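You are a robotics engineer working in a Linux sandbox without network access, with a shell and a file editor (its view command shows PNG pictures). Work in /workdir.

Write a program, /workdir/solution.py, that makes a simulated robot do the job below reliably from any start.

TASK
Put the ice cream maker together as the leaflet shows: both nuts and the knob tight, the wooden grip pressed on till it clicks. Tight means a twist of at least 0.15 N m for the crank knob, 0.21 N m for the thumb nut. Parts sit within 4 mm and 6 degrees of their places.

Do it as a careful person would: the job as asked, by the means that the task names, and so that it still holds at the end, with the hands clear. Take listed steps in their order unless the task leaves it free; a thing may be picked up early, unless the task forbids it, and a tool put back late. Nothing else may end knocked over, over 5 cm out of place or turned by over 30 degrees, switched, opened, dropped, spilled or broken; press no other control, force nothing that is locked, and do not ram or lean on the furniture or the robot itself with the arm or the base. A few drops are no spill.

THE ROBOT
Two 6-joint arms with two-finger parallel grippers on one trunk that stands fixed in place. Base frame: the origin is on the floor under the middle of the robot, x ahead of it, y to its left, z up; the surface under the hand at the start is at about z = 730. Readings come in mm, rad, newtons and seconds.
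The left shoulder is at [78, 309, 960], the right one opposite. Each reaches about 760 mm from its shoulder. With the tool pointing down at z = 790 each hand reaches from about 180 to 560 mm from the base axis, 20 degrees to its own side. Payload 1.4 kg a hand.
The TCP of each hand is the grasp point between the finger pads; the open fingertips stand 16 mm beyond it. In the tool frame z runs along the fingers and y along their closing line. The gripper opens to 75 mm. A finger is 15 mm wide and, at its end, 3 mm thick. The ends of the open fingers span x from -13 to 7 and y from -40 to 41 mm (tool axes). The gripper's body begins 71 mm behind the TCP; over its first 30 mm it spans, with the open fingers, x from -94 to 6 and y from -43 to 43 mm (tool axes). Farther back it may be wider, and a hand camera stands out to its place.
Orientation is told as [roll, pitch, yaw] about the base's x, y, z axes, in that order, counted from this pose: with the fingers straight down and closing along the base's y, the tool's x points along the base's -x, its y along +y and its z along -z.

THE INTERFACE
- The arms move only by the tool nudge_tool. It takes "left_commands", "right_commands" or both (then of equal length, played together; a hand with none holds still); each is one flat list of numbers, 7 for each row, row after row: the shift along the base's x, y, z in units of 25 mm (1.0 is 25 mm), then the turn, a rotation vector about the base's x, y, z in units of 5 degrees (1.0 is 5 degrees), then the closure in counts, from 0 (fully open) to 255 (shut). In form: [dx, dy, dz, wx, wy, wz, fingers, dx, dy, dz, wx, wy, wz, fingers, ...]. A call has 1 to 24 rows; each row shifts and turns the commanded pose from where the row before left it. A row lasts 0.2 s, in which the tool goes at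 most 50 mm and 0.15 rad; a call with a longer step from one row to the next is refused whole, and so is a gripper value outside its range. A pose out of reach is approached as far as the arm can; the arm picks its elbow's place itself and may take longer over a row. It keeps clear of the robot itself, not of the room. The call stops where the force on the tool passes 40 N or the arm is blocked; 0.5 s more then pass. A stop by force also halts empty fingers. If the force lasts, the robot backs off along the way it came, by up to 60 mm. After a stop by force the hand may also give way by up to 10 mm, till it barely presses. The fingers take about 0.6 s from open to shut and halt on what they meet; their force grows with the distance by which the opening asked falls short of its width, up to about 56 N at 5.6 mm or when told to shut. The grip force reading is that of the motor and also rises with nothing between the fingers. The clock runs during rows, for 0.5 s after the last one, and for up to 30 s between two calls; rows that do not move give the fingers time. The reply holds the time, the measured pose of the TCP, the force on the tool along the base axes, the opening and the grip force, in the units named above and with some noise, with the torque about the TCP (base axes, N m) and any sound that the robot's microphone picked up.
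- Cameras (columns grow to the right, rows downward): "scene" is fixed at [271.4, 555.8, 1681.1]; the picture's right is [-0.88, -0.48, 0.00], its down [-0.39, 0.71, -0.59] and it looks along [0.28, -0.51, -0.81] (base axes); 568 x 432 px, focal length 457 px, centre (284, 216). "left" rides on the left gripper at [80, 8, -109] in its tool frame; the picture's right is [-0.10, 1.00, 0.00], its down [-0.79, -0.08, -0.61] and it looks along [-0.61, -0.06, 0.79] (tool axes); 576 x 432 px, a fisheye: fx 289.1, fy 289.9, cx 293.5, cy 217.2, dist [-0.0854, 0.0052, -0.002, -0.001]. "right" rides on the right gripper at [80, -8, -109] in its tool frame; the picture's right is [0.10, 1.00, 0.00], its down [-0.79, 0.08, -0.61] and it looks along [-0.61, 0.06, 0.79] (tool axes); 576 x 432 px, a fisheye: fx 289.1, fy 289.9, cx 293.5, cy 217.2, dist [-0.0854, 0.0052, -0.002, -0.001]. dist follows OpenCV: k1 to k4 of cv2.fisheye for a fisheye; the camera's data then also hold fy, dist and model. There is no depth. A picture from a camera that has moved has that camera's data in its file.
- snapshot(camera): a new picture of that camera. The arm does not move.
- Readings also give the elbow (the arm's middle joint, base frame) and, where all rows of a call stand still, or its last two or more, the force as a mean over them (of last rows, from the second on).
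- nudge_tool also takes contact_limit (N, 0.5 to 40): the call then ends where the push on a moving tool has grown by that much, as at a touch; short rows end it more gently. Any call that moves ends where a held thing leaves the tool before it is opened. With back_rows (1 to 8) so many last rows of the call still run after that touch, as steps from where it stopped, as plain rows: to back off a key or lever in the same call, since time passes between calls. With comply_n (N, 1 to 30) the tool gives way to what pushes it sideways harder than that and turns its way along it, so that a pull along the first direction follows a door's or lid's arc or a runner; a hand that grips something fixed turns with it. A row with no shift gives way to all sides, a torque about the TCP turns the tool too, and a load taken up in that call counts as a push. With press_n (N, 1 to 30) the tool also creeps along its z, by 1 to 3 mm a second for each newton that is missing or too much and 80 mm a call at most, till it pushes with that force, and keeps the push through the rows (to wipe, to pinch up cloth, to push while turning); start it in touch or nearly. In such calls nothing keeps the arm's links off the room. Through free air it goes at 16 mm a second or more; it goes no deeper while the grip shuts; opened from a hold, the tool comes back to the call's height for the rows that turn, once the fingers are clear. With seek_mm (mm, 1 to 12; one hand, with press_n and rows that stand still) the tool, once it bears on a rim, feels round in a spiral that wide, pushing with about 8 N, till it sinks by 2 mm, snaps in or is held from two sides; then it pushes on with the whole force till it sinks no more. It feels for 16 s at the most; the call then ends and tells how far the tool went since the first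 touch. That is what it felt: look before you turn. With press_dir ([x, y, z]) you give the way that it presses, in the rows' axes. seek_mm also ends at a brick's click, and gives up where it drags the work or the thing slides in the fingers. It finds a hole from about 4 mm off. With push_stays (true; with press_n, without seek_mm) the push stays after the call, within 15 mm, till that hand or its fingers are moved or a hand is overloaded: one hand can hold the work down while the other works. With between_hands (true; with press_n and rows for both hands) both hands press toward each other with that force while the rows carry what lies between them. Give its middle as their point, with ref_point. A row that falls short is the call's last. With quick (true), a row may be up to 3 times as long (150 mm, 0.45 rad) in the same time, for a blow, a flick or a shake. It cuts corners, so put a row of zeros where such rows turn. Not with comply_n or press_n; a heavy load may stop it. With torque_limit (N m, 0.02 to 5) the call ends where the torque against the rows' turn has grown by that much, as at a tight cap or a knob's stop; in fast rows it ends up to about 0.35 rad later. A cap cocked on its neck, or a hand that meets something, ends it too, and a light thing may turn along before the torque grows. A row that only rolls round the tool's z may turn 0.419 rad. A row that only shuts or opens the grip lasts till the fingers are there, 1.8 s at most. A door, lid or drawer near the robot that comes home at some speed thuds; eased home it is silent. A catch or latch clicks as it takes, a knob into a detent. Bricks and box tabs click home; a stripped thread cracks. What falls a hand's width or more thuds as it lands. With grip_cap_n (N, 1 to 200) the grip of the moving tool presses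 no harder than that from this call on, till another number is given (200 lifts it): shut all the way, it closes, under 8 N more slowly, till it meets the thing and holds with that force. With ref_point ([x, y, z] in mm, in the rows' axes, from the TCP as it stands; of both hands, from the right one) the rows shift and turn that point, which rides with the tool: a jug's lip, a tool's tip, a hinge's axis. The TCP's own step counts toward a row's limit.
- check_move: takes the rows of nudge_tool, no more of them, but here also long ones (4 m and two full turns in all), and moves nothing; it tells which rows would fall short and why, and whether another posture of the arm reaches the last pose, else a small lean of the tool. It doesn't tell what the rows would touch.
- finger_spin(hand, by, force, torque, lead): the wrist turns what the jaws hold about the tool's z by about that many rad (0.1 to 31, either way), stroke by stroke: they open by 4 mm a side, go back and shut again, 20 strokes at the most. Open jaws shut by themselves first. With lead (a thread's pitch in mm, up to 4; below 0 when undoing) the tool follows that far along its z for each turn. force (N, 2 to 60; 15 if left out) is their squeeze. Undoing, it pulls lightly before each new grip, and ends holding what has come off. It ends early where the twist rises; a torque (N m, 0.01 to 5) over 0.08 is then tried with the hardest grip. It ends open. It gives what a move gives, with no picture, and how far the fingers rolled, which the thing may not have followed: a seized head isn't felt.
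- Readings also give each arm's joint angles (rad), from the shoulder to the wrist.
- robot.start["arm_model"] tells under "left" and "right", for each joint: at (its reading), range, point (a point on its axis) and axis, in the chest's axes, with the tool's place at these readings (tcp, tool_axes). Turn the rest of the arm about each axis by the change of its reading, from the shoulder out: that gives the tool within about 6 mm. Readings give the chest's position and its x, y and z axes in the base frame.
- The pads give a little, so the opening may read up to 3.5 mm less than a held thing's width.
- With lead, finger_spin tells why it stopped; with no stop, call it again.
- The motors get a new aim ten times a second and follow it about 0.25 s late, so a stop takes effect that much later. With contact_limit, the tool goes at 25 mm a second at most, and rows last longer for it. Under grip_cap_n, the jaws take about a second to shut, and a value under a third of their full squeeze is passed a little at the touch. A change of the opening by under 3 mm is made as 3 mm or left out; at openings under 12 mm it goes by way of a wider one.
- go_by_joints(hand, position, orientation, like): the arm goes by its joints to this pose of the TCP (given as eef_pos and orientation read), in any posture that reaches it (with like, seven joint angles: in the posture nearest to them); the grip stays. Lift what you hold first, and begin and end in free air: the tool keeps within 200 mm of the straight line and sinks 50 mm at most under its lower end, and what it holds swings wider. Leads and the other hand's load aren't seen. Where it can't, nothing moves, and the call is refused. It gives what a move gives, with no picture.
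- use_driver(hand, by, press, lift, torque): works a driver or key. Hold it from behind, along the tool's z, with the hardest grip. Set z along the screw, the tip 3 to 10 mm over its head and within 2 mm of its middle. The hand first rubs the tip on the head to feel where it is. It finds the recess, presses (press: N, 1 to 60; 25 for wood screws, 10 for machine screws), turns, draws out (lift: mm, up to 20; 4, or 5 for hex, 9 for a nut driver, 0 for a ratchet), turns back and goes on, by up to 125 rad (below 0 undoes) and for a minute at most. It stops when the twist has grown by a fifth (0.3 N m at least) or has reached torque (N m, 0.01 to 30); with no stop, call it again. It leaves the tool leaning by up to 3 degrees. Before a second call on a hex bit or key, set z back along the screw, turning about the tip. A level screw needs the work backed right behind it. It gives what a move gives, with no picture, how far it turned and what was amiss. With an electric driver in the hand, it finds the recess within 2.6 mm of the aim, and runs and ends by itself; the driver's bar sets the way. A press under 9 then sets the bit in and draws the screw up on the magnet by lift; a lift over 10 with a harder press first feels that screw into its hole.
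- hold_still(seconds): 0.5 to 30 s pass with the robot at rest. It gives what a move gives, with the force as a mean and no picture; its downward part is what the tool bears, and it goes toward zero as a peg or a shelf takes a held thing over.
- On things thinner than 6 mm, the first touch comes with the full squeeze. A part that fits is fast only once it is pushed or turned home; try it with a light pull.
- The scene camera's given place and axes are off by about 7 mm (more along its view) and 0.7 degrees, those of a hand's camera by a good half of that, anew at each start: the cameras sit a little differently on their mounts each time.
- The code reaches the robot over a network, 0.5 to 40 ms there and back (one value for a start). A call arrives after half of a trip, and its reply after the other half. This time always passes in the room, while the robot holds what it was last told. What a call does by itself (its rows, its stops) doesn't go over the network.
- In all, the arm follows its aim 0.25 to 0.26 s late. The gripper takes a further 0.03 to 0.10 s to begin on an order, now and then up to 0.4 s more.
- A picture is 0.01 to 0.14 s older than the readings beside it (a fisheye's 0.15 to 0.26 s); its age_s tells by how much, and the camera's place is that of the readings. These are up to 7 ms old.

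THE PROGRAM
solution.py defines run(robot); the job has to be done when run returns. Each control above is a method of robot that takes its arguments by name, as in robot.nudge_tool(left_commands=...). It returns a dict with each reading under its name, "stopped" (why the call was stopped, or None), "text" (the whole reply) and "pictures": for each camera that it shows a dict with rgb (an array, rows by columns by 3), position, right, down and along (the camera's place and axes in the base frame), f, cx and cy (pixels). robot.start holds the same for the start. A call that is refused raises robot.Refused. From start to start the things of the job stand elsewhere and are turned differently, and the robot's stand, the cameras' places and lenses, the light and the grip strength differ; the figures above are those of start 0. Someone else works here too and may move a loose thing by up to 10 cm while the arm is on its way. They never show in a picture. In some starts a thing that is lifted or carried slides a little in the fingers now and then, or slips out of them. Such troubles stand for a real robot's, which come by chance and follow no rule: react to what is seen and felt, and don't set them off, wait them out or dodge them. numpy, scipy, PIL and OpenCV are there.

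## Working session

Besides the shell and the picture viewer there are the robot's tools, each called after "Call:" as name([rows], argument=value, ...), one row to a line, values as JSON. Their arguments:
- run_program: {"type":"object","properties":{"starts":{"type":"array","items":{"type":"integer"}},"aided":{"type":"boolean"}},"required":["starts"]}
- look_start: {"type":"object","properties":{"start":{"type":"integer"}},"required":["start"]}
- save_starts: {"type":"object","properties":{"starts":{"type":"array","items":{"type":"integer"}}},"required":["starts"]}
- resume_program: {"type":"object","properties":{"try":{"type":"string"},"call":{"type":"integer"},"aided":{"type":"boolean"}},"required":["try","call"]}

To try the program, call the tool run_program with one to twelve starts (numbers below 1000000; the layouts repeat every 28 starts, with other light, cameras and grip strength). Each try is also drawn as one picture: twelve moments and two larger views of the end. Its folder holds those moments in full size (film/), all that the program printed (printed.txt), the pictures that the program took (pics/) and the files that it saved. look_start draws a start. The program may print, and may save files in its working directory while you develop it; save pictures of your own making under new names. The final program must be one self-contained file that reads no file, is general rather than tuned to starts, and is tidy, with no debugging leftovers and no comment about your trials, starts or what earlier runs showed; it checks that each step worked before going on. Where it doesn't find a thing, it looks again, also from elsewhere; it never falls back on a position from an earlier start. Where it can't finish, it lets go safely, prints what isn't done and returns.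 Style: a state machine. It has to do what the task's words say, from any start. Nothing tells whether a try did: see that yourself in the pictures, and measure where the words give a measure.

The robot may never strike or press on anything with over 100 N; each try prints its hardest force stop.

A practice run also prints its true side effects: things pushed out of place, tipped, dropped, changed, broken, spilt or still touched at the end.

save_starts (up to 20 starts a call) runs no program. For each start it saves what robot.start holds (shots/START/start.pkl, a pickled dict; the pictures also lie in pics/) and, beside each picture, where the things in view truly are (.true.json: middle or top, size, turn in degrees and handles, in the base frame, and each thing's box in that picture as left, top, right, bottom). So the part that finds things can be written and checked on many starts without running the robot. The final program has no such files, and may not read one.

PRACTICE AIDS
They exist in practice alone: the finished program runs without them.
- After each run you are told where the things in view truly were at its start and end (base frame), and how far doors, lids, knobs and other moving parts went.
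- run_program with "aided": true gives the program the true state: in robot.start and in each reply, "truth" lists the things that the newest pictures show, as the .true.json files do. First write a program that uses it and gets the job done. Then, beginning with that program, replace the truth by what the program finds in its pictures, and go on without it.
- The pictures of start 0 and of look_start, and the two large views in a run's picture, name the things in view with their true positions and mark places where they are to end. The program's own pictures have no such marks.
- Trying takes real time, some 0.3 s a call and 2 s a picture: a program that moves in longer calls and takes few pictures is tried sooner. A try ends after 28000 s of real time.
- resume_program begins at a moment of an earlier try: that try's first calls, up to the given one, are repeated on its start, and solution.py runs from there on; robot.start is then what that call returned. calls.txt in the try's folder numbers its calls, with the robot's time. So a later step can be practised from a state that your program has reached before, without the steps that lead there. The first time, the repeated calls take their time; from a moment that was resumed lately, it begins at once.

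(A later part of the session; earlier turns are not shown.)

```bash
cd /workdir; cat dev/src/80_skills.py
```

```text
# ------------------------------------------------------------------ skills

BACK = pose((0, 0, -45))
PARK = DEG * vec(-40, -20, 106, 69, 90, 0)
SURVEY = DEG * np.array([
    (-30, 12, 75, 78, 74, 28), (-38, 15, 77, 74, 60, 50), (-43, -40, 111, 74, 68, 56), (16, -11, 99, 81, 78, 29),
    (20, 7, 82, 80, 93, 23), (29, 28, 43, 81, 100, -11), (49, -33, 102, 79, 115, -38), (49, -12, 113, 49, 136, -41),
    (4, 8, 89, 69, 126, -61), (-24, 22, 55, 77, 99, -75)])


def room_for(world, arm, opening, but=()):
    other = world.rig.other(arm)
    return world.space(arm, opening, but, more=[arm_skin(other, other.joints)])


def travel(world, arm, goal):
    """Takes the arm to a pose of the tool or to joint angles, clear of everything."""
    q = goal if goal.ndim == 1 else arm.angles_for(arm.within_reach(goal))
    if q is None:
        raise Setback(f"a pose is out of the {arm.name} arm's reach")
    if world.load_of(arm):
        arm.swing(*room_for(world, arm, arm.opening).path(q, world.peril), speed=0.5)
    else:
        arm.swing(*room_for(world, arm, 75).path(q, lambda points: 1), speed=0.9)


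def park(world, arm):
    if abs(arm.joints - PARK).max() > 5 * DEG:
        travel(world, arm, PARK)


def sweep(world, repeat):
    """Pictures of the whole table, from both hands. Each repeat takes them from other places."""
    pictures = []
    for arm in world.rig.arms:
        park(world, world.rig.other(arm))
        for q in SURVEY + np.sin(2.4 * repeat) * DEG * vec(12, 0, 0, 0, -8, 25):
            if arm.leeway(q) > 0 and room_for(world, arm, 75).clearance(q) > 10:
                with suppress(Setback):
                    travel(world, arm, q)
                    pictures.append(arm.look())
    return pictures


def views(world, point):
    """Pictures of this point: first from where the nearer hand is, then from other sides."""
    near, far = sorted(world.rig.arms, key=lambda arm: length(arm.pose[:3, 3] - point))
    tools, pictures = [pinch(point, -70, yaw, lean) for yaw in range(0, 360, 20) for lean in (10, 40)], [near.look()]
    yield pictures[0]
    for arm in (near, far, near):
        tools = [tool for tool in tools if length((tool @ arm.mount)[:3, 3] - pictures[-1].eye) > 110]
        index = world.space(arm, 75).station([[tool] for tool in tools])[1]
        if index is not None:
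            park(world, world.rig.other(arm))
            travel(world, arm, tools[index])
            pictures.append(arm.look())
            yield pictures[-1]


def rise(arm, height, way=raised):
    arm.settle(arm.within_reach(way(arm.pose, height)), 5, tries=3, speed=0.35)


def close_on(arm, tool, width, force, what):
    """Brings the open fingers to the tool pose and shuts them on a thing of this width."""
    arm.settle(tool, 1.5)
    if length((arm.pose - tool)[:3, 3]) > 8:
        raise Setback(f"the fingers do not get to the {what}")
    arm.grip(0, force)
    if arm.is_empty or abs(arm.opening - width) > 5:
        raise Setback(f"the fingers have not closed on the {what}")
    arm.held_width = arm.opening


def check_hold(world, part, picture, size):
    arm = part.carrier
    if not see_in_hand(world, part, picture, size) or arm.is_empty or arm.opening < arm.held_width - 3:
        raise Setback(f"the {part.shape.name} has slid in the fingers")


def let_go(arm, height, way=raised):
    arm.relax()
    arm.grip(arm.opening + 18)
    rise(arm, height, way)
    arm.grip(75)


def back_off(arm):
    """Lets go and draws the level fingers back."""
    arm.relax()
    arm.grip(arm.opening + 28)
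    arm.glide(arm.pose @ BACK)
    arm.grip(75)


def comes_loose(arm, tug):
    """Tugs upward by this much. Returns whether the held part comes along."""
    before = arm.pose
    arm.glide(raised(before, tug))
    return arm.pose[2, 3] - before[2, 3] > 3.5


def lift_of(world, part):
    """How far the part has to rise to be free of the table, or of the assembly."""
    handling, foot = HANDLING[part.shape], part.skin[:, 2].min()
    if apart(part.pose, world.part(TUB).pose) > 125 or foot < TABLE + 8:
        return TABLE + handling.lift - foot
    return apply(world.part(handling.host).pose, handling.seat)[2] + handling.travel + 20 - part.pose[2, 3]


def is_threaded(world, part):
    """Whether a held part has been turned on its thread, is no higher than the tip of that, and withstands a tug."""
    is_low = part.pose[2, 3] > TABLE + 180 and lift_of(world, part) > 19
    part.turned = part.turned and is_low and not comes_loose(part.carrier, 9)
    return part.turned


def withdraw(world, arm):
    """Gets a hand clear after a setback. It keeps a part only if that is loose."""
    arm.relax(0 if arm.is_empty else arm.weight)
    part = world.load_of(arm)
    if part and arm.is_empty:
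        part.put(settled(part.shape, part.pose), None)
        part.lost = True
    elif part and is_threaded(world, part):
        part.put(part.pose, world.part(TUB))
    elif part:
        rise(arm, max(lift_of(world, part), 0))
        return
    if arm.closure > 0 and tilt_of(arm.pose) < 105 * DEG:
        back_off(arm)
    elif arm.closure > 0:
        let_go(arm, 45)


def take(world, transfer):
    """Takes a part up, and sees how it sits in the fingers."""
    part, arm, grasp = transfer.part, transfer.arm, transfer.grasp
    handling, hold = HANDLING[part.shape], inverse(part.pose) @ transfer.pick
    arm.ask_width(75)
    travel(world, arm, above(transfer.pick, handling.lift))
    see_loose(world, part, arm.look())
    arm.ask_width(grasp.opening)
    arm.settle(above(part.pose @ hold, handling.lift - 15), 2.5, 3)
    close_on(arm, part.pose @ hold, grasp.width, handling.force, part.shape.name)
    slid = (inverse(arm.pose) @ part.pose @ hold)[:3, 3] * (1, 0, 1)
    part.put(arm.pose @ pose(slid) @ inverse(hold), arm)
    arm.weight = handling.weight
    if is_threaded(world, part):
        raise Setback(f"the {part.shape.name} is on its thread")
    for _ in range(3):
        rise(arm, lift_of(world, part), raised if part.pose[2, 3] > TABLE + 150 else above)
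        check_hold(world, part, arm.look(), 1.5)
        if lift_of(world, part) < 25:
            return


def lower(arm, way, height, push=4.0):
    """Goes down the way, a tool pose for each height, in short legs till the load rests on something.

    Returns the height at which it rests under a light push.
    """
    foot = way(0)[2, 3]
    left = arm.pose[2, 3] - foot
    while left > height + 1:
        step = min(left - height, 8)
        arm.glide(way(left - step), speed=0.2)
        before, left = left, arm.pose[2, 3] - foot
        if before - left < step / 2:
            break
    arm.push(-push * UP)
    return arm.pose[2, 3] - foot


def put_down(world, part, spot):
    """Sets the held part on the table. If its hold is not seen, it is let down by touch alone."""
    arm, lift = part.carrier, HANDLING[part.shape].lift
    travel(world, arm, above(spot @ inverse(part.local), lift))
    seen = see_in_hand(world, part, arm.look(), 0.7)
    tool = arm.within_reach(spot @ inverse(part.local))
    if seen:
        arm.settle(above(tool, 7), 2)
    if lower(arm, lambda height: above(tool, height), -2, push=1.5) > (12 if seen else lift):
        raise Setback(f"the {part.shape.name} does not come down on the table")
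    part.put(settled(part.shape, part.pose), None)
    part.unsure = abs(tilt_of(spot) - tilt_of(part.shape.rest)) > 5 * DEG
    let_go(arm, lift, above)
    if not part.unsure:
        see_loose(world, part, arm.look())


def way_to_seat(world, site, part, like):
    """For each height over its seat, the held part's pose. It is turned as nearly like this as it fits.

    The lid and the frame first go over the dasher's shaft, which may stand aside.
    """
    handling = HANDLING[part.shape]
    seat = min(seats_of(world, part, site), key=lambda seat: apart(seat, like))
    turn = yaw_of(like) - yaw_of(seat)
    seat = seat @ upright((0, 0, 0), turn - (wrap(turn, handling.seat_period) if handling.seat_period else 0))
    aside = np.zeros(3)
    if part.shape in (LID, FRAME):
        shaft = apply(world.part(DASHER).pose, 208 * UP) if part.shape is LID else world.part(LID).pose[:3, 3]
        aside = (shaft - seat[:3, 3]) * (1, 1, 0)
    return lambda height: moved(seat, height * UP + aside * np.interp(height, (22, handling.travel - 28), (0, 1)))


def next_try(misses, line):
    """The likeliest place of a seat after misses at these places, all in units of its catch.

    It is most in doubt along the level line of sight.
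    """
    grid = np.mgrid[-5:5.1:0.2, -5:5.1:0.2, 0:1].T[0]
    squares = (grid @ line / 1.4) ** 2 + (grid @ np.cross(UP, line) / 0.9) ** 2
    chances = np.exp(-squares / 2) + 0.03 * np.exp(-squares / 12)
    for miss in misses:
        chances *= 1 - 0.7 * np.exp(-length(grid - miss) ** 4)
    return grid.reshape(-1, 3)[ndimage.gaussian_filter(chances, 2.5).argmax()]


def insert(world, site, part, like, takes=None):
    """Sets the held part on its seat, or on the tip of its thread, and tries anew till it takes."""
    arm, handling = part.carrier, HANDLING[part.shape]
    height, error, misses = handling.travel + 4, 0.0, []
    line = (part.pose - arm.pose @ arm.mount)[:3, 3]

    def sight(size, shift=np.zeros(3), spin=0):
        picture = arm.look()
        check_hold(world, part, picture, 0.5)
        see_seat(world, part, picture, size)
        way, shift = way_to_seat(world, site, part, like), shift + line / line[2] * np.clip(error, -4, 4)
        turn, hold = handling.spin * spin * UP, inverse(part.local)
        return lambda height: arm.within_reach(moved(way(height), shift, turn) @ hold, 0.3 * DEG)

    arm.settle(sight(1.0)(height + 2), 1.5)
    if handling.twist:
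        # A touch on the stud, off its middle, tells the error along the line of sight.
        way = sight(0.4, 4.5 * arm.pose[:3, 1])
        arm.settle(way(height), 0.7)
        error = lower(arm, way, handling.travel - 2) - handling.travel
        arm.glide(raised(arm.pose, 5))
    for spin in (0,) * 6 + (1, -1, 0, 2, -2, 0) * 3:
        aim = next_try(misses, unit(line * (1, 1, 0)))
        way = sight(0.4, handling.catch * aim, spin)
        arm.settle(way(height), 0.7)
        left = lower(arm, way, handling.stop + handling.drop, push=0 if handling.drop else 4)
        misses += [aim, *[aim + (arm.pose - way(left))[:3, 3] / handling.catch] * 2]
        if left < handling.stop + handling.slack and (takes is None or takes()):
            return
        if handling.twist:
            error += max(left - handling.travel, 0) / 2
        height = min(left + 5, handling.travel + 4)
        arm.glide(way(height))
    raise Setback(f"the {part.shape.name} does not go home")


def is_in_place(world, site, part, eye):
    """Whether the part is on its seat. A picture from this eye tells little along the line of sight."""
    shift, turn = difference(part.pose, way_to_seat(world, site, part, part.pose)(0))
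    line = unit(part.pose[:3, 3] - eye)
    leeway = 2.4 if part.shape is CRANK and not world.part(KNOB).fitted else 1
    return length(shift - 0.6 * (shift @ line) * line) < 3 * leeway and length(turn[:2]) < 6 * DEG * leeway


def confirm(world, part, is_right):
    """Looks at a part on the assembly till it is right as seen from some eye. If not, it counts as loose or as lost."""
    seen = False
    for picture in views(world, raised(part.pose, part.shape.level)[:3, 3]):
        if see_placed(world, part, picture):
            seen = True
            if is_right(picture.eye):
                return
    part.put(part.pose, None if seen else part.carrier)
    part.lost = not seen
    raise Setback(f"the {part.shape.name} is not seen in its place")


def align_assembly(world, site):
    """Once the frame holds the parts together, their seats tell their places better than a picture."""
    tub, *parts = world.assembly()
    tub.put(standing(tub), None)
    for part in parts:
        if part.fitted and part.shape is not CRANK:
            part.put(way_to_seat(world, site, part, part.pose)(0), tub)


def drag(world, transfer):
    """Pulls the tub over the table by its wall, and watches how it follows."""
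    tub, arm, grasp, end = transfer.part, transfer.arm, transfer.grasp, levelled(transfer.end)
    arm.ask_width(75)
    travel(world, arm, raised(transfer.pick, 50))
    see_assembly(world, arm.look(), spin=1.5)
    arm.ask_width(grasp.opening)
    arm.settle(raised(tub.pose @ grasp.tool, 35), 2.5, 3)
    close_on(arm, tub.pose @ grasp.tool, grasp.width, 200, "tub")
    held, pull = arm.pose, 4.0
    for _ in range(int(apart(tub.pose, end) / 20) + 12):
        start, before = levelled(tub.pose), arm.pose
        shift, turn = difference(end, start)
        stride = np.r_[shift[:2], 0, 100 * turn[2]]
        if length(stride) < 10:
            break
        share = min(1, 35 / length(stride))
        tool = moved(spun(held, start[:3, 3], share * turn[2]), share * shift * (1, 1, 0))
        if arm.angles_for(tool, 2 * DEG) is None:
            break
        drift = unit(stride * (1, 1, 1, 0.6))
        lead = arm.give(pull * drift[:3] + 3 * UP, 60 * pull * drift[3] * UP, at=apply(start, 130 * UP))
        arm.glide(tool, lead=lead)
        shift, turn = difference(arm.pose, before)
        tub.put(moved(spun(tub.pose, before[:3, 3], turn[2]), shift * (1, 1, 0)), None)
        see_assembly(world, arm.look(), 1.5, spin=3)
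        gone = np.r_[(tub.pose - start)[:2, 3], 0, 100 * wrap(yaw_of(tub.pose) - yaw_of(start))] @ unit(stride)
        pull = np.clip(pull + 2.5 * (1 - gone / length(share * stride)), 3, 12)
        held = moved(held, (arm.pose - held)[:3, 3] * (1, 1, 0), difference(arm.pose, held)[1] * UP)
    let_go(arm, 50)
    see_assembly(world, arm.look(), 1.5, spin=3)


def level_crank(world):
    """The crank's pose when it does not droop."""
    return upright(apply(world.part(DASHER).pose, HANDLING[CRANK].seat), yaw_of(world.part(CRANK).pose))


def pin_of(crank):
    """An upright frame at the middle of the pin of a crank in this pose."""
    return levelled(crank @ pose((CRANK_PIN_X, 0, 25)))


def pin_grasp(world, arm):
    """The tool's pose in the pin's frame for holding the crank, as nearly along the crank as suits the arm."""
    crank = world.part(CRANK)
    pin, level = pin_of(crank.pose), pin_of(level_crank(world))
    space = world.space(arm, 36, but=[crank, world.part(KNOB)])
    costs = [grasp.cost + space.station([[pin @ grasp.tool @ BACK, pin @ grasp.tool, level @ grasp.tool]])[0]
             for grasp in PIN_GRASPS]
    if np.isinf(min(costs)):
        raise Setback("the crank's pin is out of reach")
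    return PIN_GRASPS[np.argmin(costs)].tool


def steady_crank(world, arm):
    """Takes the crank by its pin and holds it level, so that it cannot turn along with the knob.

    If that fails, the crank has to be checked anew.
    """
    crank, grasp = world.part(CRANK), pin_grasp(world, arm)
    pin, crank.fitted = pin_of(crank.pose), False
    travel(world, arm, pin @ grasp @ BACK)
    picture = arm.look()
    see_assembly(world, picture)
    if see_crank(world, picture) and apart(pin_of(crank.pose), pin) > 20:
        raise Setback("the crank has turned")
    arm.ask_width(36)
    close_on(arm, pin_of(crank.pose) @ grasp, 7.8, 40, "crank's pin")
    crank.put(level_crank(world), crank.carrier)
    crank.fitted = True
    arm.settle(pin_of(crank.pose) @ grasp, 3, tries=2)


def free_crank(world, arm):
    crank = world.part(CRANK)
    pin = apply(arm.pose, (0, 0, FINGERTIP - PIN_DEPTH))
    crank.put(upright(crank.pose[:3, 3], bearing(pin - crank.pose[:3, 3])), crank.carrier)
    back_off(arm)


class Screwing:
    """An upright hand that turns a part on its thread, stroke by stroke.

    Angles are the hand's yaw, counted from the direction away from the arm's base.
    A stroke runs from the angle first to the angle last. The other hand holds the crank for the knob.
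    """

    def __init__(self, world, site, part, like):
        self.world, self.part, self.handling = world, part, HANDLING[part.shape]
        self.arm, self.other = site.arm, world.rig.other(site.arm)
        self.seat = lambda: way_to_seat(world, site, part, like)(0)[:3, 3]
        self.outward, self.height = bearing(self.seat() - arm_base(self.arm.side)), self.handling.stop
        self.width = self.handling.grasps[0].width
        beside = self.other.joints
        if part.shape is KNOB and not self.other.closure:
            beside = self.other.angles_for(pin_of(level_crank(world)) @ pin_grasp(world, self.other))
        space = world.space(self.arm, self.width + 16, [*world.assembly(), part], [arm_skin(self.other, beside)])
        angles = np.arange(-140, 141, 4) * DEG
        joints = [self.arm.angles_for(self.at(angle), 3 * DEG) for angle in angles]
        arcs = ndimage.label([q is not None and space.clearance(q) > 6 for q in joints])[0]
        arc = angles[arcs == np.bincount(arcs, arcs > 0).argmax()]
        if not arcs.any() or arc[-1] - arc[0] < 50 * DEG:
            raise Setback(f"there is no room to turn the {part.shape.name}")
        self.first, self.last = arc[-1], arc[0]

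    def at(self, angle):
        return pose(self.seat() + (self.height + 6.5 + FINGERTIP) * UP, tool_axes(self.outward + angle))

    @property
    def angle(self):
        return wrap(yaw_of(self.arm.pose) + np.pi - self.outward)

    def roll(self, end, way=None, push=0.0, speed=1.0, **options):
        """Turns the hand to this angle. Returns whether a torque limit stopped it."""
        arm, angles = self.arm, np.linspace(self.angle, end, int(abs(end - self.angle) / 0.1) + 2)
        aims = arm.lifting(arm.aims_along(*map(way or self.at, angles[1:])), -push)
        return arm.send(arm.paced(aims, speed), **options)

    def steady(self):
        if self.part.shape is KNOB and not self.other.closure:
            steady_crank(self.world, self.other)

    def start(self):
        """Turns the held part onto its thread. Returns whether a light tug leaves it there."""
        self.steady()
        tool, centre, angle = self.arm.pose, self.part.pose[:3, 3], self.angle
        self.part.turned = True
        self.roll(max(self.last, angle - np.pi), lambda now: spun(tool, centre, now - angle), push=3, speed=0.6)
        if not comes_loose(self.arm, 6):
            return True
        self.part.turned = False
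        self.roll(angle, lambda now: spun(raised(tool, 6), centre, now - angle))
        return False

    def regrip(self, angle, force):
        self.arm.glide(self.arm.pose)
        self.arm.grip(self.width + 16)
        self.roll(angle)
        see_assembly(self.world, self.arm.look(), 0.5)
        try:
            close_on(self.arm, self.at(angle), self.width, force, self.part.shape.name)
        finally:
            self.part.lost = self.arm.is_empty

    def approach(self):
        """Brings the open hand down around the part, which is on its thread."""
        self.steady()
        travel(self.world, self.arm, raised(self.at(self.first), 40))
        picture = self.arm.look()
        see_assembly(self.world, picture)
        see_on_tub(self.world, self.part, picture, 1.5)
        if apart(self.part.pose, pose(self.seat())) > 4.5:
            self.part.put(self.part.pose, None)
            raise Setback(f"the {self.part.shape.name} lies beside its thread")
        self.height = np.clip(self.part.pose[2, 3] - self.seat()[2], 0, self.handling.stop)
        self.arm.ask_width(self.width + 16)
        self.arm.settle(raised(self.at(self.first), 20), 2)
        self.arm.settle(self.at(self.first), 2)

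    def run_down(self):
        """Turns the part with a light grip till it takes some twist, and then tight."""
        margins = itertools.chain((0.12, 0.10, 0.08, 0.06), itertools.repeat(0.04))
        for _ in range(int(10 * 2 * np.pi / (self.first - self.last))):
            self.regrip(self.first, self.handling.force)
            resisted = self.roll(self.last, torque_limit=0.13)
            self.height = max(self.height - PITCH * (self.first - self.angle) / (2 * np.pi), 0)
            if resisted and self.tighten(self.handling.twist + next(margins)):
                return
        raise Setback(f"the {self.part.shape.name} does not get tight")

    def tighten(self, wanted):
        """Turns on in small steps with the hardest grip. Returns whether this twist was reached."""
        self.regrip(np.clip(self.angle, self.last + 50 * DEG, self.first), 200)
        twist = 0
        for _ in range(14):
            self.roll(self.angle - twist * 1000 / STIFFNESS[5] - 3 * DEG)
            twist = max(self.arm.torque[2] - WRIST_DRAG, 0)
            if twist > wanted:
                return True
        return False


def press_grip(world, grip):
    """Presses on the wooden grip's head with shut fingers, harder and harder till it clicks."""
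    head = levelled(grip.pose)
    for pushes, arm in itertools.product(HEAD_PUSHES, world.rig.arms):
        tools = [head @ push for push in pushes]
        cost, index = world.space(arm, 0, but=[grip]).station([[raised(tool, 25), raised(tool, -5)] for tool in tools])
        if cost < 2:
            break
    else:
        raise Setback("the wooden grip's head is out of reach")
    park(world, world.rig.other(arm))
    travel(world, arm, raised(tools[index], 25))
    if not see_placed(world, grip, arm.look()) or apart(grip.pose, head) > 15:
        raise Setback("the wooden grip is not where it was set")
    top = apply(grip.pose, 52 * UP)
    tool = moved(tools[index], top - apply(head, 52 * UP))
    arm.grip(0, 30)
    arm.settle(raised(tool, 4), 1)
    lower(arm, lambda height: raised(tool, height), -1)
    for _ in range(8):
        if world.rig.has_heard_click() or arm.force[2] > 30:
            break
        arm.push(-4 * UP)
    arm.relax()
    rise(arm, 25)
    arm.grip(75)
    if not world.rig.has_heard_click():
        raise Setback("the wooden grip has not clicked")
    grip.put(levelled(world.part(CRANK).pose @ pose(HANDLING[GRIP].seat)), grip.carrier)
```

```bash
cd /workdir; cat dev/src/90_job.py; cat dev/src/72_handling.py
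```

```text
# --------------------------------------------------------------------- job

ORDER = [CAN, DASHER, LID, FRAME, NUT, NUT, BUSHING, CRANK, KNOB, GRIP]
PATIENCE, STEP_EFFORT = 15, 0.25


class State(Enum):
    SURVEY = auto()
    SEARCH = auto()
    INSPECT = auto()
    PLAN = auto()
    DRAG = auto()
    FETCH = auto()
    PUT_DOWN = auto()
    INSERT = auto()
    SCREW = auto()
    PRESS = auto()
    CHECK = auto()
    LOCATE = auto()
    RECOVER = auto()
    FINISH = auto()
    END = auto()


class Job:
    """The state machine. Each state is the method of its name, which returns the next state.

    The effort counts the setbacks and the steps since one more part was fitted.
    """

    def __init__(self, robot):
        self.rig = Rig(robot)
        self.world = World(self.rig)
        self.site = self.transfer = self.part = None
        self.effort = self.vain_sweeps = self.most_fitted = 0

    @property
    def count(self):
        return sum(part.fitted for part in self.world.parts)

    def run(self, state=State.SURVEY):
        while state is not State.END:
            try:
                state = getattr(self, state.name.lower())()
            except Setback as setback:
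                print(f"Setback: {setback}.")
                self.effort += 1
                state = State.RECOVER if self.effort < PATIENCE else State.FINISH

    def survey(self):
        world = self.world
        pictures = sweep(world, int(self.effort))
        corrections, world.clutter = calibrate(pictures)
        for arm in self.rig.arms:
            arm.offsets, arm.mount = corrections[arm.side]
        world.find_table(pictures)
        world.parts = [Part(shape, lying(shape, world.table), lost=True) for shape in (TUB, *ORDER)]
        world.find_parts(pictures)
        world.level_on_parts(pictures)
        return State.PLAN

    def search(self):
        """Seeks the lost parts on the table. One that was on the assembly is sought there again next."""
        pictures = sweep(self.world, self.vain_sweeps)
        self.world.miss_parts(pictures)
        self.world.find_parts(pictures, after_fall=True)
        for part in self.world.parts:
            if part.lost:
                part.lost, part.false_finds = part.carrier is None, []
                self.vain_sweeps += 1
                raise Setback(f"the {part.shape.name} is not found")
        return State.PLAN

    def inspect(self):
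        see_stance(self.world, self.part, list(views(self.world, self.part.middle)))
        return State.PLAN

    def plan(self):
        world = self.world
        waiting = [part for part in world.parts if part.shape is not TUB and not part.fitted]
        self.effort, self.transfer = self.effort + STEP_EFFORT, None
        if not waiting or self.effort > PATIENCE:
            return State.FINISH
        held = next(filter(None, map(world.load_of, self.rig.arms)), None)
        if held:
            return self.begin(plan_putting_down(world, held), State.PUT_DOWN)
        if any(part.lost for part in world.parts):
            return State.SEARCH
        for self.part in waiting:
            if self.part.unsure:
                return State.INSPECT
        tub = world.part(TUB)
        if self.site is None or not self.site.reached or apart(self.site.pose, tub.pose) > 15:
            chosen = self.site if self.site and not self.site.reached else None
            self.site = site_as_it_stands(world) or chosen or choose_site(world)
        if not self.site.reached:
            transfer = plan_bringing_tub(world, self.site)
            return self.begin(transfer, State.DRAG if transfer and transfer.part is tub else State.FETCH)
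        shape = waiting[0].shape
        for self.part in waiting:
            if self.part.carrier is tub and self.part.shape is shape:
                return State.LOCATE
            self.part.put(self.part.pose, None)
        transfers = (plan_fitting(world, self.site, part) for part in waiting if part.shape is shape)
        return self.begin(max(filter(None, transfers), key=lambda transfer: transfer.seats, default=None), State.FETCH)

    def begin(self, transfer, state):
        if transfer is None:
            raise Setback("no way is found to go on")
        self.transfer, self.part = transfer, transfer.part
        park(self.world, self.rig.other(transfer.arm))
        return state

    def fastening(self):
        """The state that follows once the part is set on the assembly."""
        if HANDLING[self.part.shape].twist:
            return State.SCREW
        return State.PRESS if self.part.shape is GRIP else State.CHECK

    def drag(self):
        drag(self.world, self.transfer)
        return State.PLAN

    def fetch(self):
        take(self.world, self.transfer)
        return State.INSERT if self.transfer.seats else State.PUT_DOWN

    def put_down(self):
        put_down(self.world, self.part, self.transfer.end)
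        return State.PLAN

    def insert(self):
        world, site, part, arm, end = self.world, self.site, self.part, self.transfer.arm, self.transfer.end
        handling, self.rig.heard = HANDLING[part.shape], ""
        screwing = Screwing(world, site, part, end) if handling.twist else None
        if screwing:
            end = upright(end[:3, 3], yaw_of(screwing.at(screwing.first - 5 * DEG) @ part.local))
        travel(world, arm, raised(end @ inverse(part.local), handling.travel + 25))
        try:
            insert(world, site, part, end, screwing and screwing.start)
        except Setback:
            arm.relax(arm.weight)
            if not arm.is_empty:
                raise
            print(f"The {part.shape.name} has slipped out over its seat.")
        rest = way_to_seat(world, site, part, part.pose)(handling.stop)
        part.put(rest @ DROOP if part.shape is CRANK else rest, world.part(TUB))
        let_go(arm, 52 if part.shape in (CAN, GRIP) else max(40, TABLE + 255 + FINGERTIP - arm.pose[2, 3]))
        return self.fastening()

    def screw(self):
        world, part = self.world, self.part
        screwing = Screwing(world, self.site, part, part.pose)
        screwing.approach()
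        screwing.run_down()
        part.put(upright(screwing.seat()), part.carrier)
        let_go(screwing.arm, 45)
        if part.shape is KNOB:
            free_crank(world, screwing.other)
        return State.CHECK

    def press(self):
        press_grip(self.world, self.part)
        return State.CHECK

    def check(self):
        world, part = self.world, self.part
        confirm(world, part, lambda eye: is_in_place(world, self.site, part, eye))
        part.fitted = True
        if world.part(FRAME).fitted:
            align_assembly(world, self.site)
        if self.count > self.most_fitted:
            self.most_fitted, self.effort = self.count, 0
        return State.PLAN

    def locate(self):
        confirm(self.world, self.part, lambda eye: True)
        return self.fastening()

    def recover(self):
        if self.transfer:
            self.part.bad_holds.append((self.transfer.arm, self.transfer.grasp))
        for arm in self.rig.arms:
            withdraw(self.world, arm)
        return State.SURVEY if self.world.table is None else State.PLAN

    def finish(self):
        """Lets go of everything, takes the hands away, and tells what is not done."""
        world = self.world
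        for arm in self.rig.arms:
            with suppress(Setback):
                withdraw(world, arm)
            with suppress(Setback):
                transfer = world.load_of(arm) and plan_putting_down(world, world.load_of(arm))
                if transfer:
                    put_down(world, transfer.part, transfer.end)
        for arm in self.rig.arms:
            with suppress(Setback):
                park(world, arm)
        if self.count < len(ORDER):
            print("Not done:", ", ".join(shape.name for shape in ORDER[self.count:]))
        return State.END


def run(robot):
    Job(robot).run()


# ---------------------------------------------------------------- handling

FINGERTIP = FINGER_SECTIONS[0][0]


@dataclass(eq=False)
class Grasp:
    """A pose of the tool in a part's frame, and the part's width there. A spare one is for the table only."""
    tool: np.ndarray
    width: float
    cost: float = 0.0
    spare: bool = False

    @property
    def opening(self):
        return min(self.width + 28, 75)


def pinch(point, depth, yaw, lean):
    """The tool's pose with its fingertips this far past the point."""
    return pose(point, tool_axes(yaw * DEG, lean * DEG)) @ pose((0, 0, depth - FINGERTIP))


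def pinches(width, point, depth, leans, yaws=(0,), frame=pose(), spare=False):
    """Grasps at a point with each of these leans and yaws, the first ones at the least cost."""
    return [Grasp(frame @ pinch(point, depth - abs(lean) / 20, yaw, lean), width,
                  2 * spare + rank / 5 + abs(wrap(yaw, 180)) / 100, spare or lean < -15)
            for rank, lean in enumerate(leans) for yaw in yaws]


def above(tool, height):
    """The tool's pose this much higher: straight up, or back along the fingers if they lean backward."""
    return tool @ pose(height / tool[2, 2] * UP) if 0.25 < tool[2, 0] < 0.75 else raised(tool, height)


@dataclass(eq=False)
class Handling:
    """How a shape is taken, and where it goes.

    The grasps hold after each turn by grasp_period too. The seat is a place in the host's
    frame, and the part fits there after each turn by seat_period. It goes down to it by
    travel, from as far aside as catch and as far askew as spin. A light push leaves it at
    stop over the seat, give or take slack. A threaded part is then screwed on till it
    bears the twist, in N m. A part with a drop gets no push, and slides that last bit by itself.
    A fallen part is taken across its waist, a width and a point, and tipped up by tipping.
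    The grip's force and the part's weight are in N.
    """
    grasps: list
    grasp_period: float
    force: float
    host: Shape
    seat: tuple
    seat_period: float
    travel: float
    catch: float
    spin: float = 0.0
    stop: float = 0.0
    slack: float = 4.0
    drop: float = 0.0
    twist: float = 0.0
    lift: float = 45.0
    weight: float = 0.0
    waist: tuple = None
    tipping: float = 75 * DEG


HANDLING = {
    CAN: Handling(
        [grasp for y in (49, -49) for grasp in pinches(3, (0, y, 131), 9, (20, 30, 10, 45, 0, 60))],
        0, force=60, host=TUB, seat=(0, 0, 12), seat_period=0, travel=140, catch=3, weight=2.3,
        tipping=90 * DEG),
    DASHER: Handling(
        pinches(13.6, (0, 0, 178), 12, (30, 20, 45, 60, 75, -30)),
        0, force=50, host=CAN, seat=(0, 0, 4), seat_period=0, travel=141, catch=2, slack=2.5, lift=70,
        weight=1.7, waist=(13.6, (0, 0, 160)), tipping=90 * DEG),
    LID: Handling(
        pinches(32, (0, 0, 21), 7, (20, 30, 10, 40, 0, -20, -33)),
        0, force=50, host=CAN, seat=(0, 0, 137), seat_period=0, travel=91, catch=1.4,
        slack=5.5, drop=3.3, weight=0.8),
    FRAME: Handling(
        pinches(35.8, (0, 0, 18), 7, (20, 10, 30, 0, 40, -30))
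        + pinches(35.8, (0, 0, 20), 6, (20, 10, 30, 0, 40, -30), (18, -18, 36, -36)),
        np.pi, force=55, host=TUB, seat=(0, 0, 181), seat_period=np.pi, travel=59, catch=1.4,
        spin=0.6 * DEG, weight=3.2),
    NUT: Handling(
        pinches(27.7, (0, 0, 9.5), 6, (0, 10, 20, 30, 40, -20, -33)),
        0, force=35, host=TUB, seat=(STUD_X, 0, 190.4), seat_period=0, travel=10.6, catch=1.3,
        stop=8.2, slack=1.2, twist=0.21, waist=(27.7, (0, 0, 9.6))),
    BUSHING: Handling(
        pinches(30, (0, 0, 6), 4, (10, 20, 0, 30, 40, -20, -33)),
        0, force=35, host=DASHER, seat=(0, 0, 192.7), seat_period=0, travel=31.3, catch=1,
        waist=(30, (0, 0, 4.5))),
    CRANK: Handling(
        pinches(22.9, (0, 0, 7), 5, (10, 20, 0, 27), (0, 180))
        + pinches(22.9, (0, 0, 7), 5, (40, -30), (0, 180), spare=True)
        + pinches(7.8, (CRANK_PIN_X, 0, 24), 9, (20, 40, -30), range(0, 360, 30), spare=True),
        2 * np.pi, force=50, host=DASHER, seat=(0, 0, 202.4), seat_period=np.pi / 2, travel=21.6, catch=1.3,
        spin=6 * DEG, lift=55, weight=0.7, waist=(7.8, (CRANK_PIN_X, 0, 26))),
    KNOB: Handling(
        pinches(23.6, (0, 0, 8.5), 6.5, (0, 10, 20, 30, 40, -20, -33)),
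        0, force=35, host=DASHER, seat=(0, 0, 213.4), seat_period=0, travel=10.6, catch=1.2,
        stop=8.2, slack=1.2, twist=0.15, waist=(23.6, (0, 0, 7.5))),
    GRIP: Handling(
        pinches(22, (-2, 0, 12), 8, (0, -10, 10, 25, 40, -30), (0, 180), inverse(GRIP.rest))
        + pinches(52, (0, 0, 11), 8, (20, 30, 40, -30), (90, -90), inverse(GRIP.rest), spare=True),
        2 * np.pi, force=45, host=CRANK, seat=(CRANK_PIN_X, 0, 8.7), seat_period=0, travel=26.8, catch=1.8,
        stop=2, slack=6),
}
TUB_GRASPS = [Grasp(turned @ pose((0, 87.7, 149.3), rot_x(-3.8 * DEG)) @ pinch((0, 0, 0), 20 + lean / 6, yaw, lean),
                    11.6, lean / 40)
              for lean in (0, 15, 30, 45, 60) for yaw in (0, 180) for turned in turns(pose(), 20 * DEG)]
TIPPING_LEANS, PLAIN_LEANS = ((0, -35), (180, 40)), ((0, 0), (180, 0), (0, 25), (180, 20))
PITCH, PIN_DEPTH = 1.25, 12
DROOP = pose((-0.9, 0, 2.5), rot_y(10 * DEG))
PIN_GRASPS = [Grasp(pinch((0, 0, 0), PIN_DEPTH, 180 + yaw, lean), 7.8, abs(yaw) / 50 + (90 - lean) / 25)
              for yaw in range(-60, 61, 10) for lean in (90, 82)]
HEAD_PUSHES = [[turned @ pinch((0, 0, 52), 0, 0, lean) for turned in turns(pose(), 0)] for lean in (0, 10, 20, 30)]


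@lru_cache(None)
def grasps_across(shape, stance, leans):
    """Grasps on a fallen part, as deep as the table lets them be. Each lean is a yaw from its top, and a lean."""
    if HANDLING[shape].waist is None:
        return HANDLING[shape].grasps
    width, point = HANDLING[shape].waist
    tools = [pinch(apply(stance.rest, point), 12 if shape is DASHER else 5, *lean) for lean in leans]
    rises = [max(0, 2 - apply(tool, fingers(round(width)).vertices)[:, 2].min()) for tool in tools]
    return [Grasp(inverse(stance.rest) @ raised(tool, rise), width) for tool, rise in zip(tools, rises)]
```

```bash
cd /workdir; cat dev/src/60_arms.py dev/src/70_world.py
```

```text
# -------------------------------------------------------------------- arms

ROW_SHIFT, ROW_TURN = 45.0, 0.14
STRAIGHT_ELBOW = np.arctan2(-FOREARM[0], FOREARM[2])
STIFFNESS = vec(80, 80, 80, 10, 10, 6.5) * 1000
FRICTION = vec(0.25, 0.8, 0.5, 0.55, 0.5, 0.3) * DEG
WRIST_DRAG = 0.05


class Arm:
    """One arm. Poses and joints are true ones; aim and motors are the motors' angles.

    Its aim leads the motors by the trim that it has learnt, and by what the weight of its load takes.
    """

    def __init__(self, rig, name, side):
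        self.rig, self.name, self.side = rig, name, side
        self.offsets, self.mount = np.zeros(6), nominal_mount(side)
        self.closure, self.held_width, self.weight, self.trim = 0, 0.0, 0.0, np.zeros(6)
        self.leans = False
        self.take_readings()
        self.aim = self.motors

    def take_readings(self):
        """Takes the joint readings, made finer with the reading of the tool's pose."""
        q, position, angles, self.opening, self.force, self.torque = (
            np.array(self.rig.readings[f"{self.name}_{key}"], float) for key in
            ("joint angles", "eef_pos", "orientation", "gripper_width", "ft_force", "torque"))
        q, self.opening = np.delete(q, 2), float(self.opening)
        T = pose(position, Rotation.from_euler("xyz", angles).as_matrix() @ FINGERS_DOWN)
        weights = vec(5, 5, 5, 1000, 1000, 1000)
        J = weights[:, None] * jacobian(self.side, q, position)
        miss = weights * np.concatenate(difference(T, forward(self.side, q)))
        self.motors = q + np.linalg.solve(J.T @ J + 1e6 * np.eye(6), J.T @ miss)

    @property
    def joints(self):
        q = self.motors + self.offsets
        return q + sag(self.side, q, self.motors - self.aim)

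    @property
    def pose(self):
        return self.pose_at(self.joints)

    @property
    def is_empty(self):
        """Whether the fingers have shut on nothing."""
        return self.opening < 0.8

    def pose_at(self, q):
        return self.rig.stand @ forward(self.side, q)

    def leeway(self, q):
        """How far these angles are from the joints' ends and from a straight elbow."""
        motors = q - self.offsets
        return min(*motors - JOINT_LOW, *JOINT_HIGH - motors, motors[2] - STRAIGHT_ELBOW - 10 * DEG)

    def angles_for(self, T, leeway=0.0):
        """The joint angles for this pose of the tool, or None if it is out of reach."""
        q = inverse_kinematics(self.side, inverse(self.rig.stand) @ T)
        return q if q is not None and self.leeway(q) >= leeway else None

    def within_reach(self, T, leeway=3 * DEG):
        """The tool's pose, leaning outward a little if the arm cannot reach it otherwise."""
        axis = unit(np.cross(T[:3, 3] - arm_base(self.side), UP))
        leaning = (moved(T, turn=axis * lean * DEG) for lean in range(0, 13, 2))
        return next((other for other in leaning if self.angles_for(other, leeway) is not None), T)

    def motors_for(self, goal):
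        """The motors' angles for true joint angles or for a pose of the tool."""
        q = goal if goal.ndim == 1 else self.angles_for(goal)
        if q is None:
            raise Setback(f"a pose is out of the {self.name} arm's reach")
        return q - self.offsets - sag(self.side, q)

    def lifting(self, aims, force):
        """These aims, led so that the tool pulls upward with this force."""
        return [q + jacobian(self.side, q, forward(self.side, q)[:3, 3])[2] * force / STIFFNESS for q in aims]

    def rows(self, aims):
        poses = [forward(self.side, q) for q in (self.aim, *aims)]
        steps = [difference(b, a) for a, b in zip(poses, poses[1:])]
        return [float(v) for shift, turn in steps for v in (*shift / 25, *turn / (5 * DEG), self.closure)]

    def send(self, aims, **options):
        """Takes the motors through these angles, one in each row. Returns whether a torque limit stopped them."""
        for start in range(0, len(aims), 24):
            batch = np.clip(aims[start:start + 24], JOINT_LOW + 0.005, JOINT_HIGH - 0.005)
            stopped = self.rig.call("nudge_tool", **{f"{self.name}_commands": self.rows(batch)}, **options)
            short = "out of reach" in self.rig.readings["text"] and np.any(batch != self.aim)
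            self.aim = self.motors if stopped or short else batch[-1]
            leant, self.leans = self.leans, "leant on" in self.rig.readings["text"]
            if self.leans and not leant:
                raise Setback(f"the {self.name} arm has touched something")
            if stopped and "torque_limit" in options and "torque" in stopped:
                return True
            if stopped or short:
                raise Setback(f"the {self.name} arm did not get through ({stopped or 'out of reach'})")
        return False

    def paced(self, aims, speed):
        """Rows along a line through these angles that start and end gently."""
        aims = np.array([self.aim, *aims])
        aims = np.vstack([aims[:1], *[np.linspace(a, b, 5)[1:] for a, b in zip(aims, aims[1:])]])
        poses = [forward(self.side, q) for q in aims]
        steps = [difference(b, a) for a, b in zip(poses, poses[1:])]
        spans = np.cumsum([0] + [max(length(s) / ROW_SHIFT, length(t) / ROW_TURN, 1e-6) for s, t in steps])
        count = int(spans[-1] / speed) + 3
        paces = np.minimum(np.minimum(np.arange(1, count + 1), np.arange(count, 0, -1)), 2.5)
        at = np.cumsum(paces) / paces.sum() * spans[-1]
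        return list(np.column_stack([np.interp(at, spans, column) for column in aims.T]))

    def swing(self, *path, speed=1.0):
        """Goes by the joints through these true angles."""
        self.send(self.paced(self.lifting([self.motors_for(q) + self.trim for q in path], self.weight), speed))

    def aims_along(self, *poses):
        """Aims along straight lines of the tool, each ahead of its joint by the friction."""
        start = self.pose
        path, slack = [self.motors], self.motors - self.motors_for(self.joints)
        for a, b in zip((start, *poses), poses):
            shift, turn = difference(b, a)
            count = int(max(length(shift) / 8, length(turn) / 0.05)) + 1
            path += [self.motors_for(between(a, b, k / count)) + slack for k in range(1, count + 1)]
        path = np.array(path)
        ahead = np.tanh((path[1:] - path[np.maximum(np.arange(len(path) - 1) - 1, 0)]) / (0.15 * DEG))
        return np.array(self.lifting(path[1:] + self.trim + FRICTION * ahead, self.weight))

    def glide(self, *poses, speed=0.25, lead=0.0):
        """Takes the tool along straight lines through these poses."""
        self.send(self.paced(self.aims_along(*poses) + lead, speed))

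    def push(self, force):
        """Adds this force to what the tool bears on."""
        self.send(self.paced([self.aim + self.give(force)], 0.25))

    def relax(self, weight=0.0):
        """Stops pushing, and bears this weight only."""
        self.trim, self.weight = np.zeros(6), weight
        self.send(self.paced(self.lifting([self.motors], weight), 0.25))

    def settle(self, T, within, tries=4, speed=0.25):
        """Takes the tool to this pose through free air, and corrects till it is this near."""
        for _ in range(tries):
            self.glide(T, speed=speed)
            self.trim = np.clip(self.trim + 0.5 * (self.angles_for(T, -1) - self.joints), -4 * DEG, 4 * DEG)
            shift, turn = difference(T, self.pose)
            if length(shift * (1, 1, 0.6)) < within and length(turn) < within * 0.7 * DEG:
                return

    def give(self, force=(0, 0, 0), torque=(0, 0, 0), at=None):
        """How far the aim has to lead the motors for this force and torque (N mm) at a point."""
        point = apply(inverse(self.rig.stand), self.pose[:3, 3] if at is None else at)
        return jacobian(self.side, self.joints, point).T @ np.r_[force, torque] / STIFFNESS

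    def ask_width(self, width):
        """The fingers go to this width with the next rows."""
        self.closure = float(np.clip(255 * (1 - width / 75), 0, 255))

    def grip(self, width, force=200.0):
        """Opens to this width, or shuts with this force."""
        self.ask_width(width)
        self.send([self.aim] * 2, grip_cap_n=force)

    def look(self):
        self.rig.call("hold_still", seconds=0.5)
        shot = self.rig.robot.snapshot(camera=self.name)["pictures"][self.name]
        return Picture(shot["rgb"], Lens(shot), self.side, self.joints, self.opening,
                       self.pose, self.pose @ self.mount)


class Rig:
    """The robot with its newest readings. Its stand levels the base frame with the table."""

    def __init__(self, robot):
        self.robot, self.readings, self.stand, self.heard = robot, robot.start, pose(), ""
        self.arms = [Arm(self, "left", 1), Arm(self, "right", -1)]

    def other(self, arm):
        return self.arms[arm is self.arms[0]]

    def call(self, control, **arguments):
        try:
            self.readings = getattr(self.robot, control)(**arguments)
        except self.robot.Refused as refusal:
            raise Setback(f"{control} was refused: {refusal}") from None
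        for arm in self.arms:
            arm.take_readings()
        self.heard += str(self.readings.get("heard", ""))
        return self.readings["stopped"]

    def has_heard_click(self):
        return "click" in self.heard or "snap" in self.heard


# ------------------------------------------------------------------- world

@dataclass(eq=False)
class Part:
    """A part and its pose in the frame of its carrier: a hand, another part or none.

    It is unsure till a close look has shown which way up it lies. Its false_finds
    are places at which such a look has not shown it. It is turned once it has been
    turned on its thread, till a tug takes it off. Its bad_holds have led to a setback.
    """
    shape: Shape
    local: np.ndarray
    carrier: object = None
    fitted: bool = False
    lost: bool = False
    unsure: bool = False
    turned: bool = False
    false_finds: list = field(default_factory=list)
    bad_holds: list = field(default_factory=list)

    @property
    def pose(self):
        return self.local if self.carrier is None else self.carrier.pose @ self.local

    def put(self, T, carrier):
        self.carrier = carrier
        self.local = T if carrier is None else inverse(carrier.pose) @ T

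    @property
    def skin(self):
        return apply(self.pose, self.shape.mesh.skin(4))

    @property
    def middle(self):
        return apply(self.pose, self.shape.middle)

    @property
    def stance(self):
        return stance_of(self.shape, self.pose)

    @property
    def has_fallen(self):
        return self.stance is not self.shape


def balls(points, radius):
    return np.column_stack([points, np.full(len(points), radius)])


@lru_cache(None)
def hand_balls(opening):
    """The hand, its camera and its wrist as balls in the tool frame."""
    return np.vstack([balls(fingers(opening).skin(6), 4), balls(PALM.skin(14), 10),
                      [(80, 0, -112, 30), (45, 0, -110, 25), (15, 0, -100, 25), (-44, 0, -166, 48)]])


def arm_balls(arm, q, on_hand):
    """The arm at these angles as balls, with the motor that stands out from its wrist and those that its hand bears."""
    T, points, axes = chain(arm.side, q)
    links = np.vstack([np.linspace(points[2], points[3], 5), points[3:5].mean(0)])
    motor = points[4] + arm.side * np.outer((45, 78), axes[4])
    centres = apply(arm.rig.stand, np.vstack([apply(T, on_hand[:, :3]), links, motor]))
    return np.column_stack([centres, np.r_[on_hand[:, 3], [48] * 6, [40] * 2]])


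SHELL = unit(np.array([way for way in itertools.product((-1.0, 0, 1), repeat=3) if any(way)]))


def skin_of(body):
    """Points on the surface of these balls."""
    big = body[body[:, 3] > 10]
    return np.vstack([body[:, :3], (big[:, None, :3] + big[:, None, 3:] * SHELL).reshape(-1, 3)])


def arm_skin(arm, q):
    upper_arm = balls(apply(arm.rig.stand, np.linspace(*chain(arm.side, q)[1][1:3], 5)), 48)
    return skin_of(np.vstack([upper_arm, arm_balls(arm, q, hand_balls(round(arm.opening)))]))


class Space:
    """The room that one arm has to move in, with its fingers and its load."""

    def __init__(self, arm, points, opening, load=None):
        self.arm, self.tree = arm, cKDTree(points, balanced_tree=False)
        self.on_hand = hand_balls(round(opening))
        if load is not None:
            self.on_hand = np.vstack([self.on_hand, balls(apply(load.local, load.shape.mesh.skin(9)), 4)])

    def clearance(self, q):
        """The gap to the nearest thing. Fingers and load may come down to the table.

        The robot keeps clear of its own body by what its motors read, so that gap counts too.
        """
        arm = self.arm
        body = arm_balls(arm, q, self.on_hand)
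        gaps = body[:, 2] - TABLE
        gaps[(body[:, 3] < 5) & (gaps > 2)] += 20
        to_body = body_gaps(apply(inverse(arm.rig.stand), body[:, :3]))
        if (to_body - body[:, 3]).min() < 60:
            as_read = arm_balls(arm, arm.motors_for(q), self.on_hand)[:, :3]
            to_body = np.minimum(to_body + 5, body_gaps(apply(inverse(arm.rig.stand), as_read)))
        gaps = np.minimum(gaps, to_body)
        for chosen, reach in ((body[:, 3] <= 10, 42), (body[:, 3] > 10, 80)):
            distances = self.tree.query(body[chosen, :3], distance_upper_bound=reach)[0]
            gaps[chosen] = np.minimum(gaps[chosen], distances)
        return min((gaps - body[:, 3]).min(), 32)

    def station(self, choices):
        """Of these rows of tool poses, the one that suits the arm best: its cost and its index."""
        ranked, best = [], (np.inf, None)
        for index, poses in enumerate(choices):
            angles = list(itertools.takewhile(lambda q: q is not None, (
                self.arm.angles_for(T, 2 * DEG) for T in poses)))
            if len(angles) == len(poses):
                tight = max(0, 1 - min(map(self.arm.leeway, angles)) / (14 * DEG))
                ranked.append((2 * tight ** 2 + 0.2 * angles[0][5] ** 2, index, angles))
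        for cost, index, angles in sorted(ranked):
            if cost >= best[0]:
                break
            gap = min(map(self.clearance, angles))
            if gap > 0:
                best = min(best, (cost + 3 * max(0, 1 - gap / 15) ** 2, index))
        return best

    def lowest(self, q):
        return apply(self.arm.pose_at(q), self.on_hand[:, :3])[:, 2].min()

    def vias(self, start, goal, count=160):
        """Joint angles strewn above and around the direct way."""
        arm, chance = self.arm, np.random.default_rng(0)
        low, high = sorted(arm.pose_at(q)[2, 3] for q in (start, goal))
        for size in np.linspace(0, 1, count) ** 1.5:
            T = arm.pose_at(start + np.clip(chance.uniform(-0.5, 1.5), 0, 1) * (goal - start))
            shift = chance.normal(0, 130 * size, 3)
            shift[2] = chance.uniform(low, max(high + 60, TABLE + 400)) - T[2, 3]
            via = arm.angles_for(arm.within_reach(moved(T, shift)))
            if via is not None:
                yield via

    def path(self, goal, dread):
        """The joint angles that lead to the goal at the least cost, clear of everything.

        The cost is the way's length, weighted by the function dread of the tool's place.
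        The gap to other things may be narrow at the two ends only.
        """
        ends, vias = [self.arm.joints, goal], list(self.vias(self.arm.joints, goal))
        places, gaps = np.array([self.arm.pose_at(q)[:3, 3] for q in ends]), vec(*map(self.clearance, ends))
        floor = min(TABLE + 40, *[self.lowest(q) - 3 for q in ends])

        def is_free(q):
            needed = min(margin, *gaps - 3 + margin / 120 * length(places - self.arm.pose_at(q)[:3, 3]))
            return self.clearance(q) >= needed and self.lowest(q) > floor

        @lru_cache(None)
        def is_open(a, b, margin):
            count = int(spans[a, b] / 20) + 1
            shares = (np.random.default_rng(0).permutation(count) + 0.5) / count
            return all(is_free(nodes[a] + share * (nodes[b] - nodes[a])) for share in shares)

        for margin in (24, 15, 7):
            nodes = np.array([*ends, *filter(is_free, vias)])
            spans = abs(nodes[:, None] - nodes) @ vec(500, 500, 450, 280, 200, 130)
            points = np.array([self.arm.pose_at(q)[:3, 3] for q in nodes])
            dreads = sum(dread(points[:, None] * share + points * (1 - share)) for share in (0.2, 0.5, 0.8))
            costs = (80 + spans) * dreads
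            for _ in range(1500):
                before, route = dijkstra(costs, indices=1, return_predecessors=True)[1], [0]
                while route[-1] > 1 or route == [0]:
                    route.append(before[route[-1]])
                if route[-1] < 0:
                    break
                shut = next((leg for leg in zip(route, route[1:]) if not is_open(*sorted(leg), margin)), None)
                if shut is None:
                    return nodes[route[1:]]
                costs[shut] = costs[shut[::-1]] = np.inf
        raise Setback(f"the {self.arm.name} arm finds no free way")


class World:
    """What is known of the table, the parts and the other things in the room."""

    def __init__(self, rig):
        self.rig, self.parts = rig, []
        self.table, self.clutter = None, np.zeros((0, 3))

    def part(self, shape):
        return next(part for part in self.parts if part.shape is shape)

    def load_of(self, arm):
        return next((part for part in self.parts if part.carrier is arm), None)

    def scenery(self, *but):
        gone = [*but, *(self.assembly() if self.part(TUB).lost else [])]
        return [(part.shape.mesh, part.pose) for part in self.parts if part not in gone and not part.lost]

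    def loose(self):
        return [part for part in self.parts if part.carrier is None and part.shape is not TUB]

    def assembly(self):
        return [part for part in self.parts if part.carrier is self.part(TUB) or part.shape is TUB]

    def without(self, parts):
        """The world as it would be without these parts."""
        world, parts = copy(self), list(parts)
        world.parts = [part for part in self.parts if part not in parts]
        return world

    def obstacles(self, *but):
        points = [part.skin for part in self.parts if part not in but]
        return np.vstack([*points, skin_of(balls(self.clutter, 35))])

    def space(self, arm, opening, but=(), more=()):
        """The room for this arm and its load among the things, and among more points."""
        load = self.load_of(arm)
        return Space(arm, np.vstack([self.obstacles(load, *but), *more]), opening, None if load in but else load)

    def on_table(self, points):
        """How far these points lie within the table's edge."""
        inside = TABLE_TOP.mesh.vertices.max(0) - abs(apply(inverse(self.table), points))
        return inside[..., :2].min(-1)

    def peril(self, points):
        """How bad it would be to lose a thing at these points: worse from high up and near the table's edge."""
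        return 1 + (points[..., 2] - TABLE) / 40 * np.interp(self.on_table(points), (0, 200), (3, 1))

    def level(self, plane, pictures):
        """Changes the base frame so that this pose's plane becomes the table top."""
        change = upright((*plane[:2, 3], TABLE), yaw_of(plane)) @ inverse(plane)
        self.rig.stand = change @ self.rig.stand
        self.table, self.clutter = change @ self.table, apply(change, self.clutter)
        for picture in pictures:
            picture.tool, picture.camera = change @ picture.tool, change @ picture.camera
        for part in self.parts:
            part.local = change @ part.local

    def find_table(self, pictures):
        _, T = next(Overview(pictures, [], (-150, -900), (1400, 1100), 8).candidates(TABLE_TOP, 1))
        result = fit(TABLE_TOP.mesh, T, spread(6, 6, 1, 0.7), pictures)
        if result.support < 0.25:
            raise Setback("the table is not found")
        self.table = result.pose
        self.level(self.table, pictures)

    def miss_parts(self, pictures):
        """Notes which things on the table are no longer where they were."""
        for part in self.parts:
            if part.carrier is None and not part.lost:
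                scenery = self.scenery(part)
                views = views_of(part.shape, part.pose, pictures, scenery, 6)
                result = fit(part.shape.mesh, part.pose, spread(3, 2, 0.3, 3), views, scenery)
                part.lost = len(views) > 2 and result.support < 0.25

    def find_parts(self, pictures, after_fall=False):
        """Seeks the lost parts on the table."""
        corners = apply(self.table, TABLE_TOP.mesh.vertices)[:, :2]
        overview = Overview(pictures, self.scenery(), np.maximum(corners.min(0), (100, -750)),
                            np.minimum(corners.max(0), (950, 850)))
        for part in filter(lambda part: part.lost, self.parts):
            shape, taken = part.shape, [T[:3, 3] for _, T in self.scenery()] + part.false_finds
            T = overview.find(shape.stances if after_fall else [shape], self.scenery(), taken)
            if T is not None and shape is TUB:
                T = max(turns(T, TUB.period), key=lambda T: T[:3, 0] @ part.pose[:3, 0])
            if T is not None:
                part.put(T, None)
                part.lost, part.unsure = False, after_fall and bool(shape.falls)

    def level_on_parts(self, pictures):
        """Takes the plane that the parts stand on for the table top."""
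        found = [part for part in self.parts if not part.lost]
        feet = np.array([(part.pose @ inverse(part.shape.rest))[:3, 3] for part in found])
        middle = feet.mean(0)
        level, height = (feet - middle)[:, :2], (feet - middle)[:, 2]
        slope = np.linalg.solve(level.T @ level + 200 ** 2 * np.eye(2), level.T @ height)
        self.level(pose(middle, rot((slope[1], -slope[0], 0))), pictures)
        over = self.clutter[(self.clutter[:, 2] > TABLE + 15) & (length(self.clutter - middle) < 1200)]
        self.clutter = over[cKDTree(np.vstack([part.skin for part in found])).query(over)[0] > 25]
```

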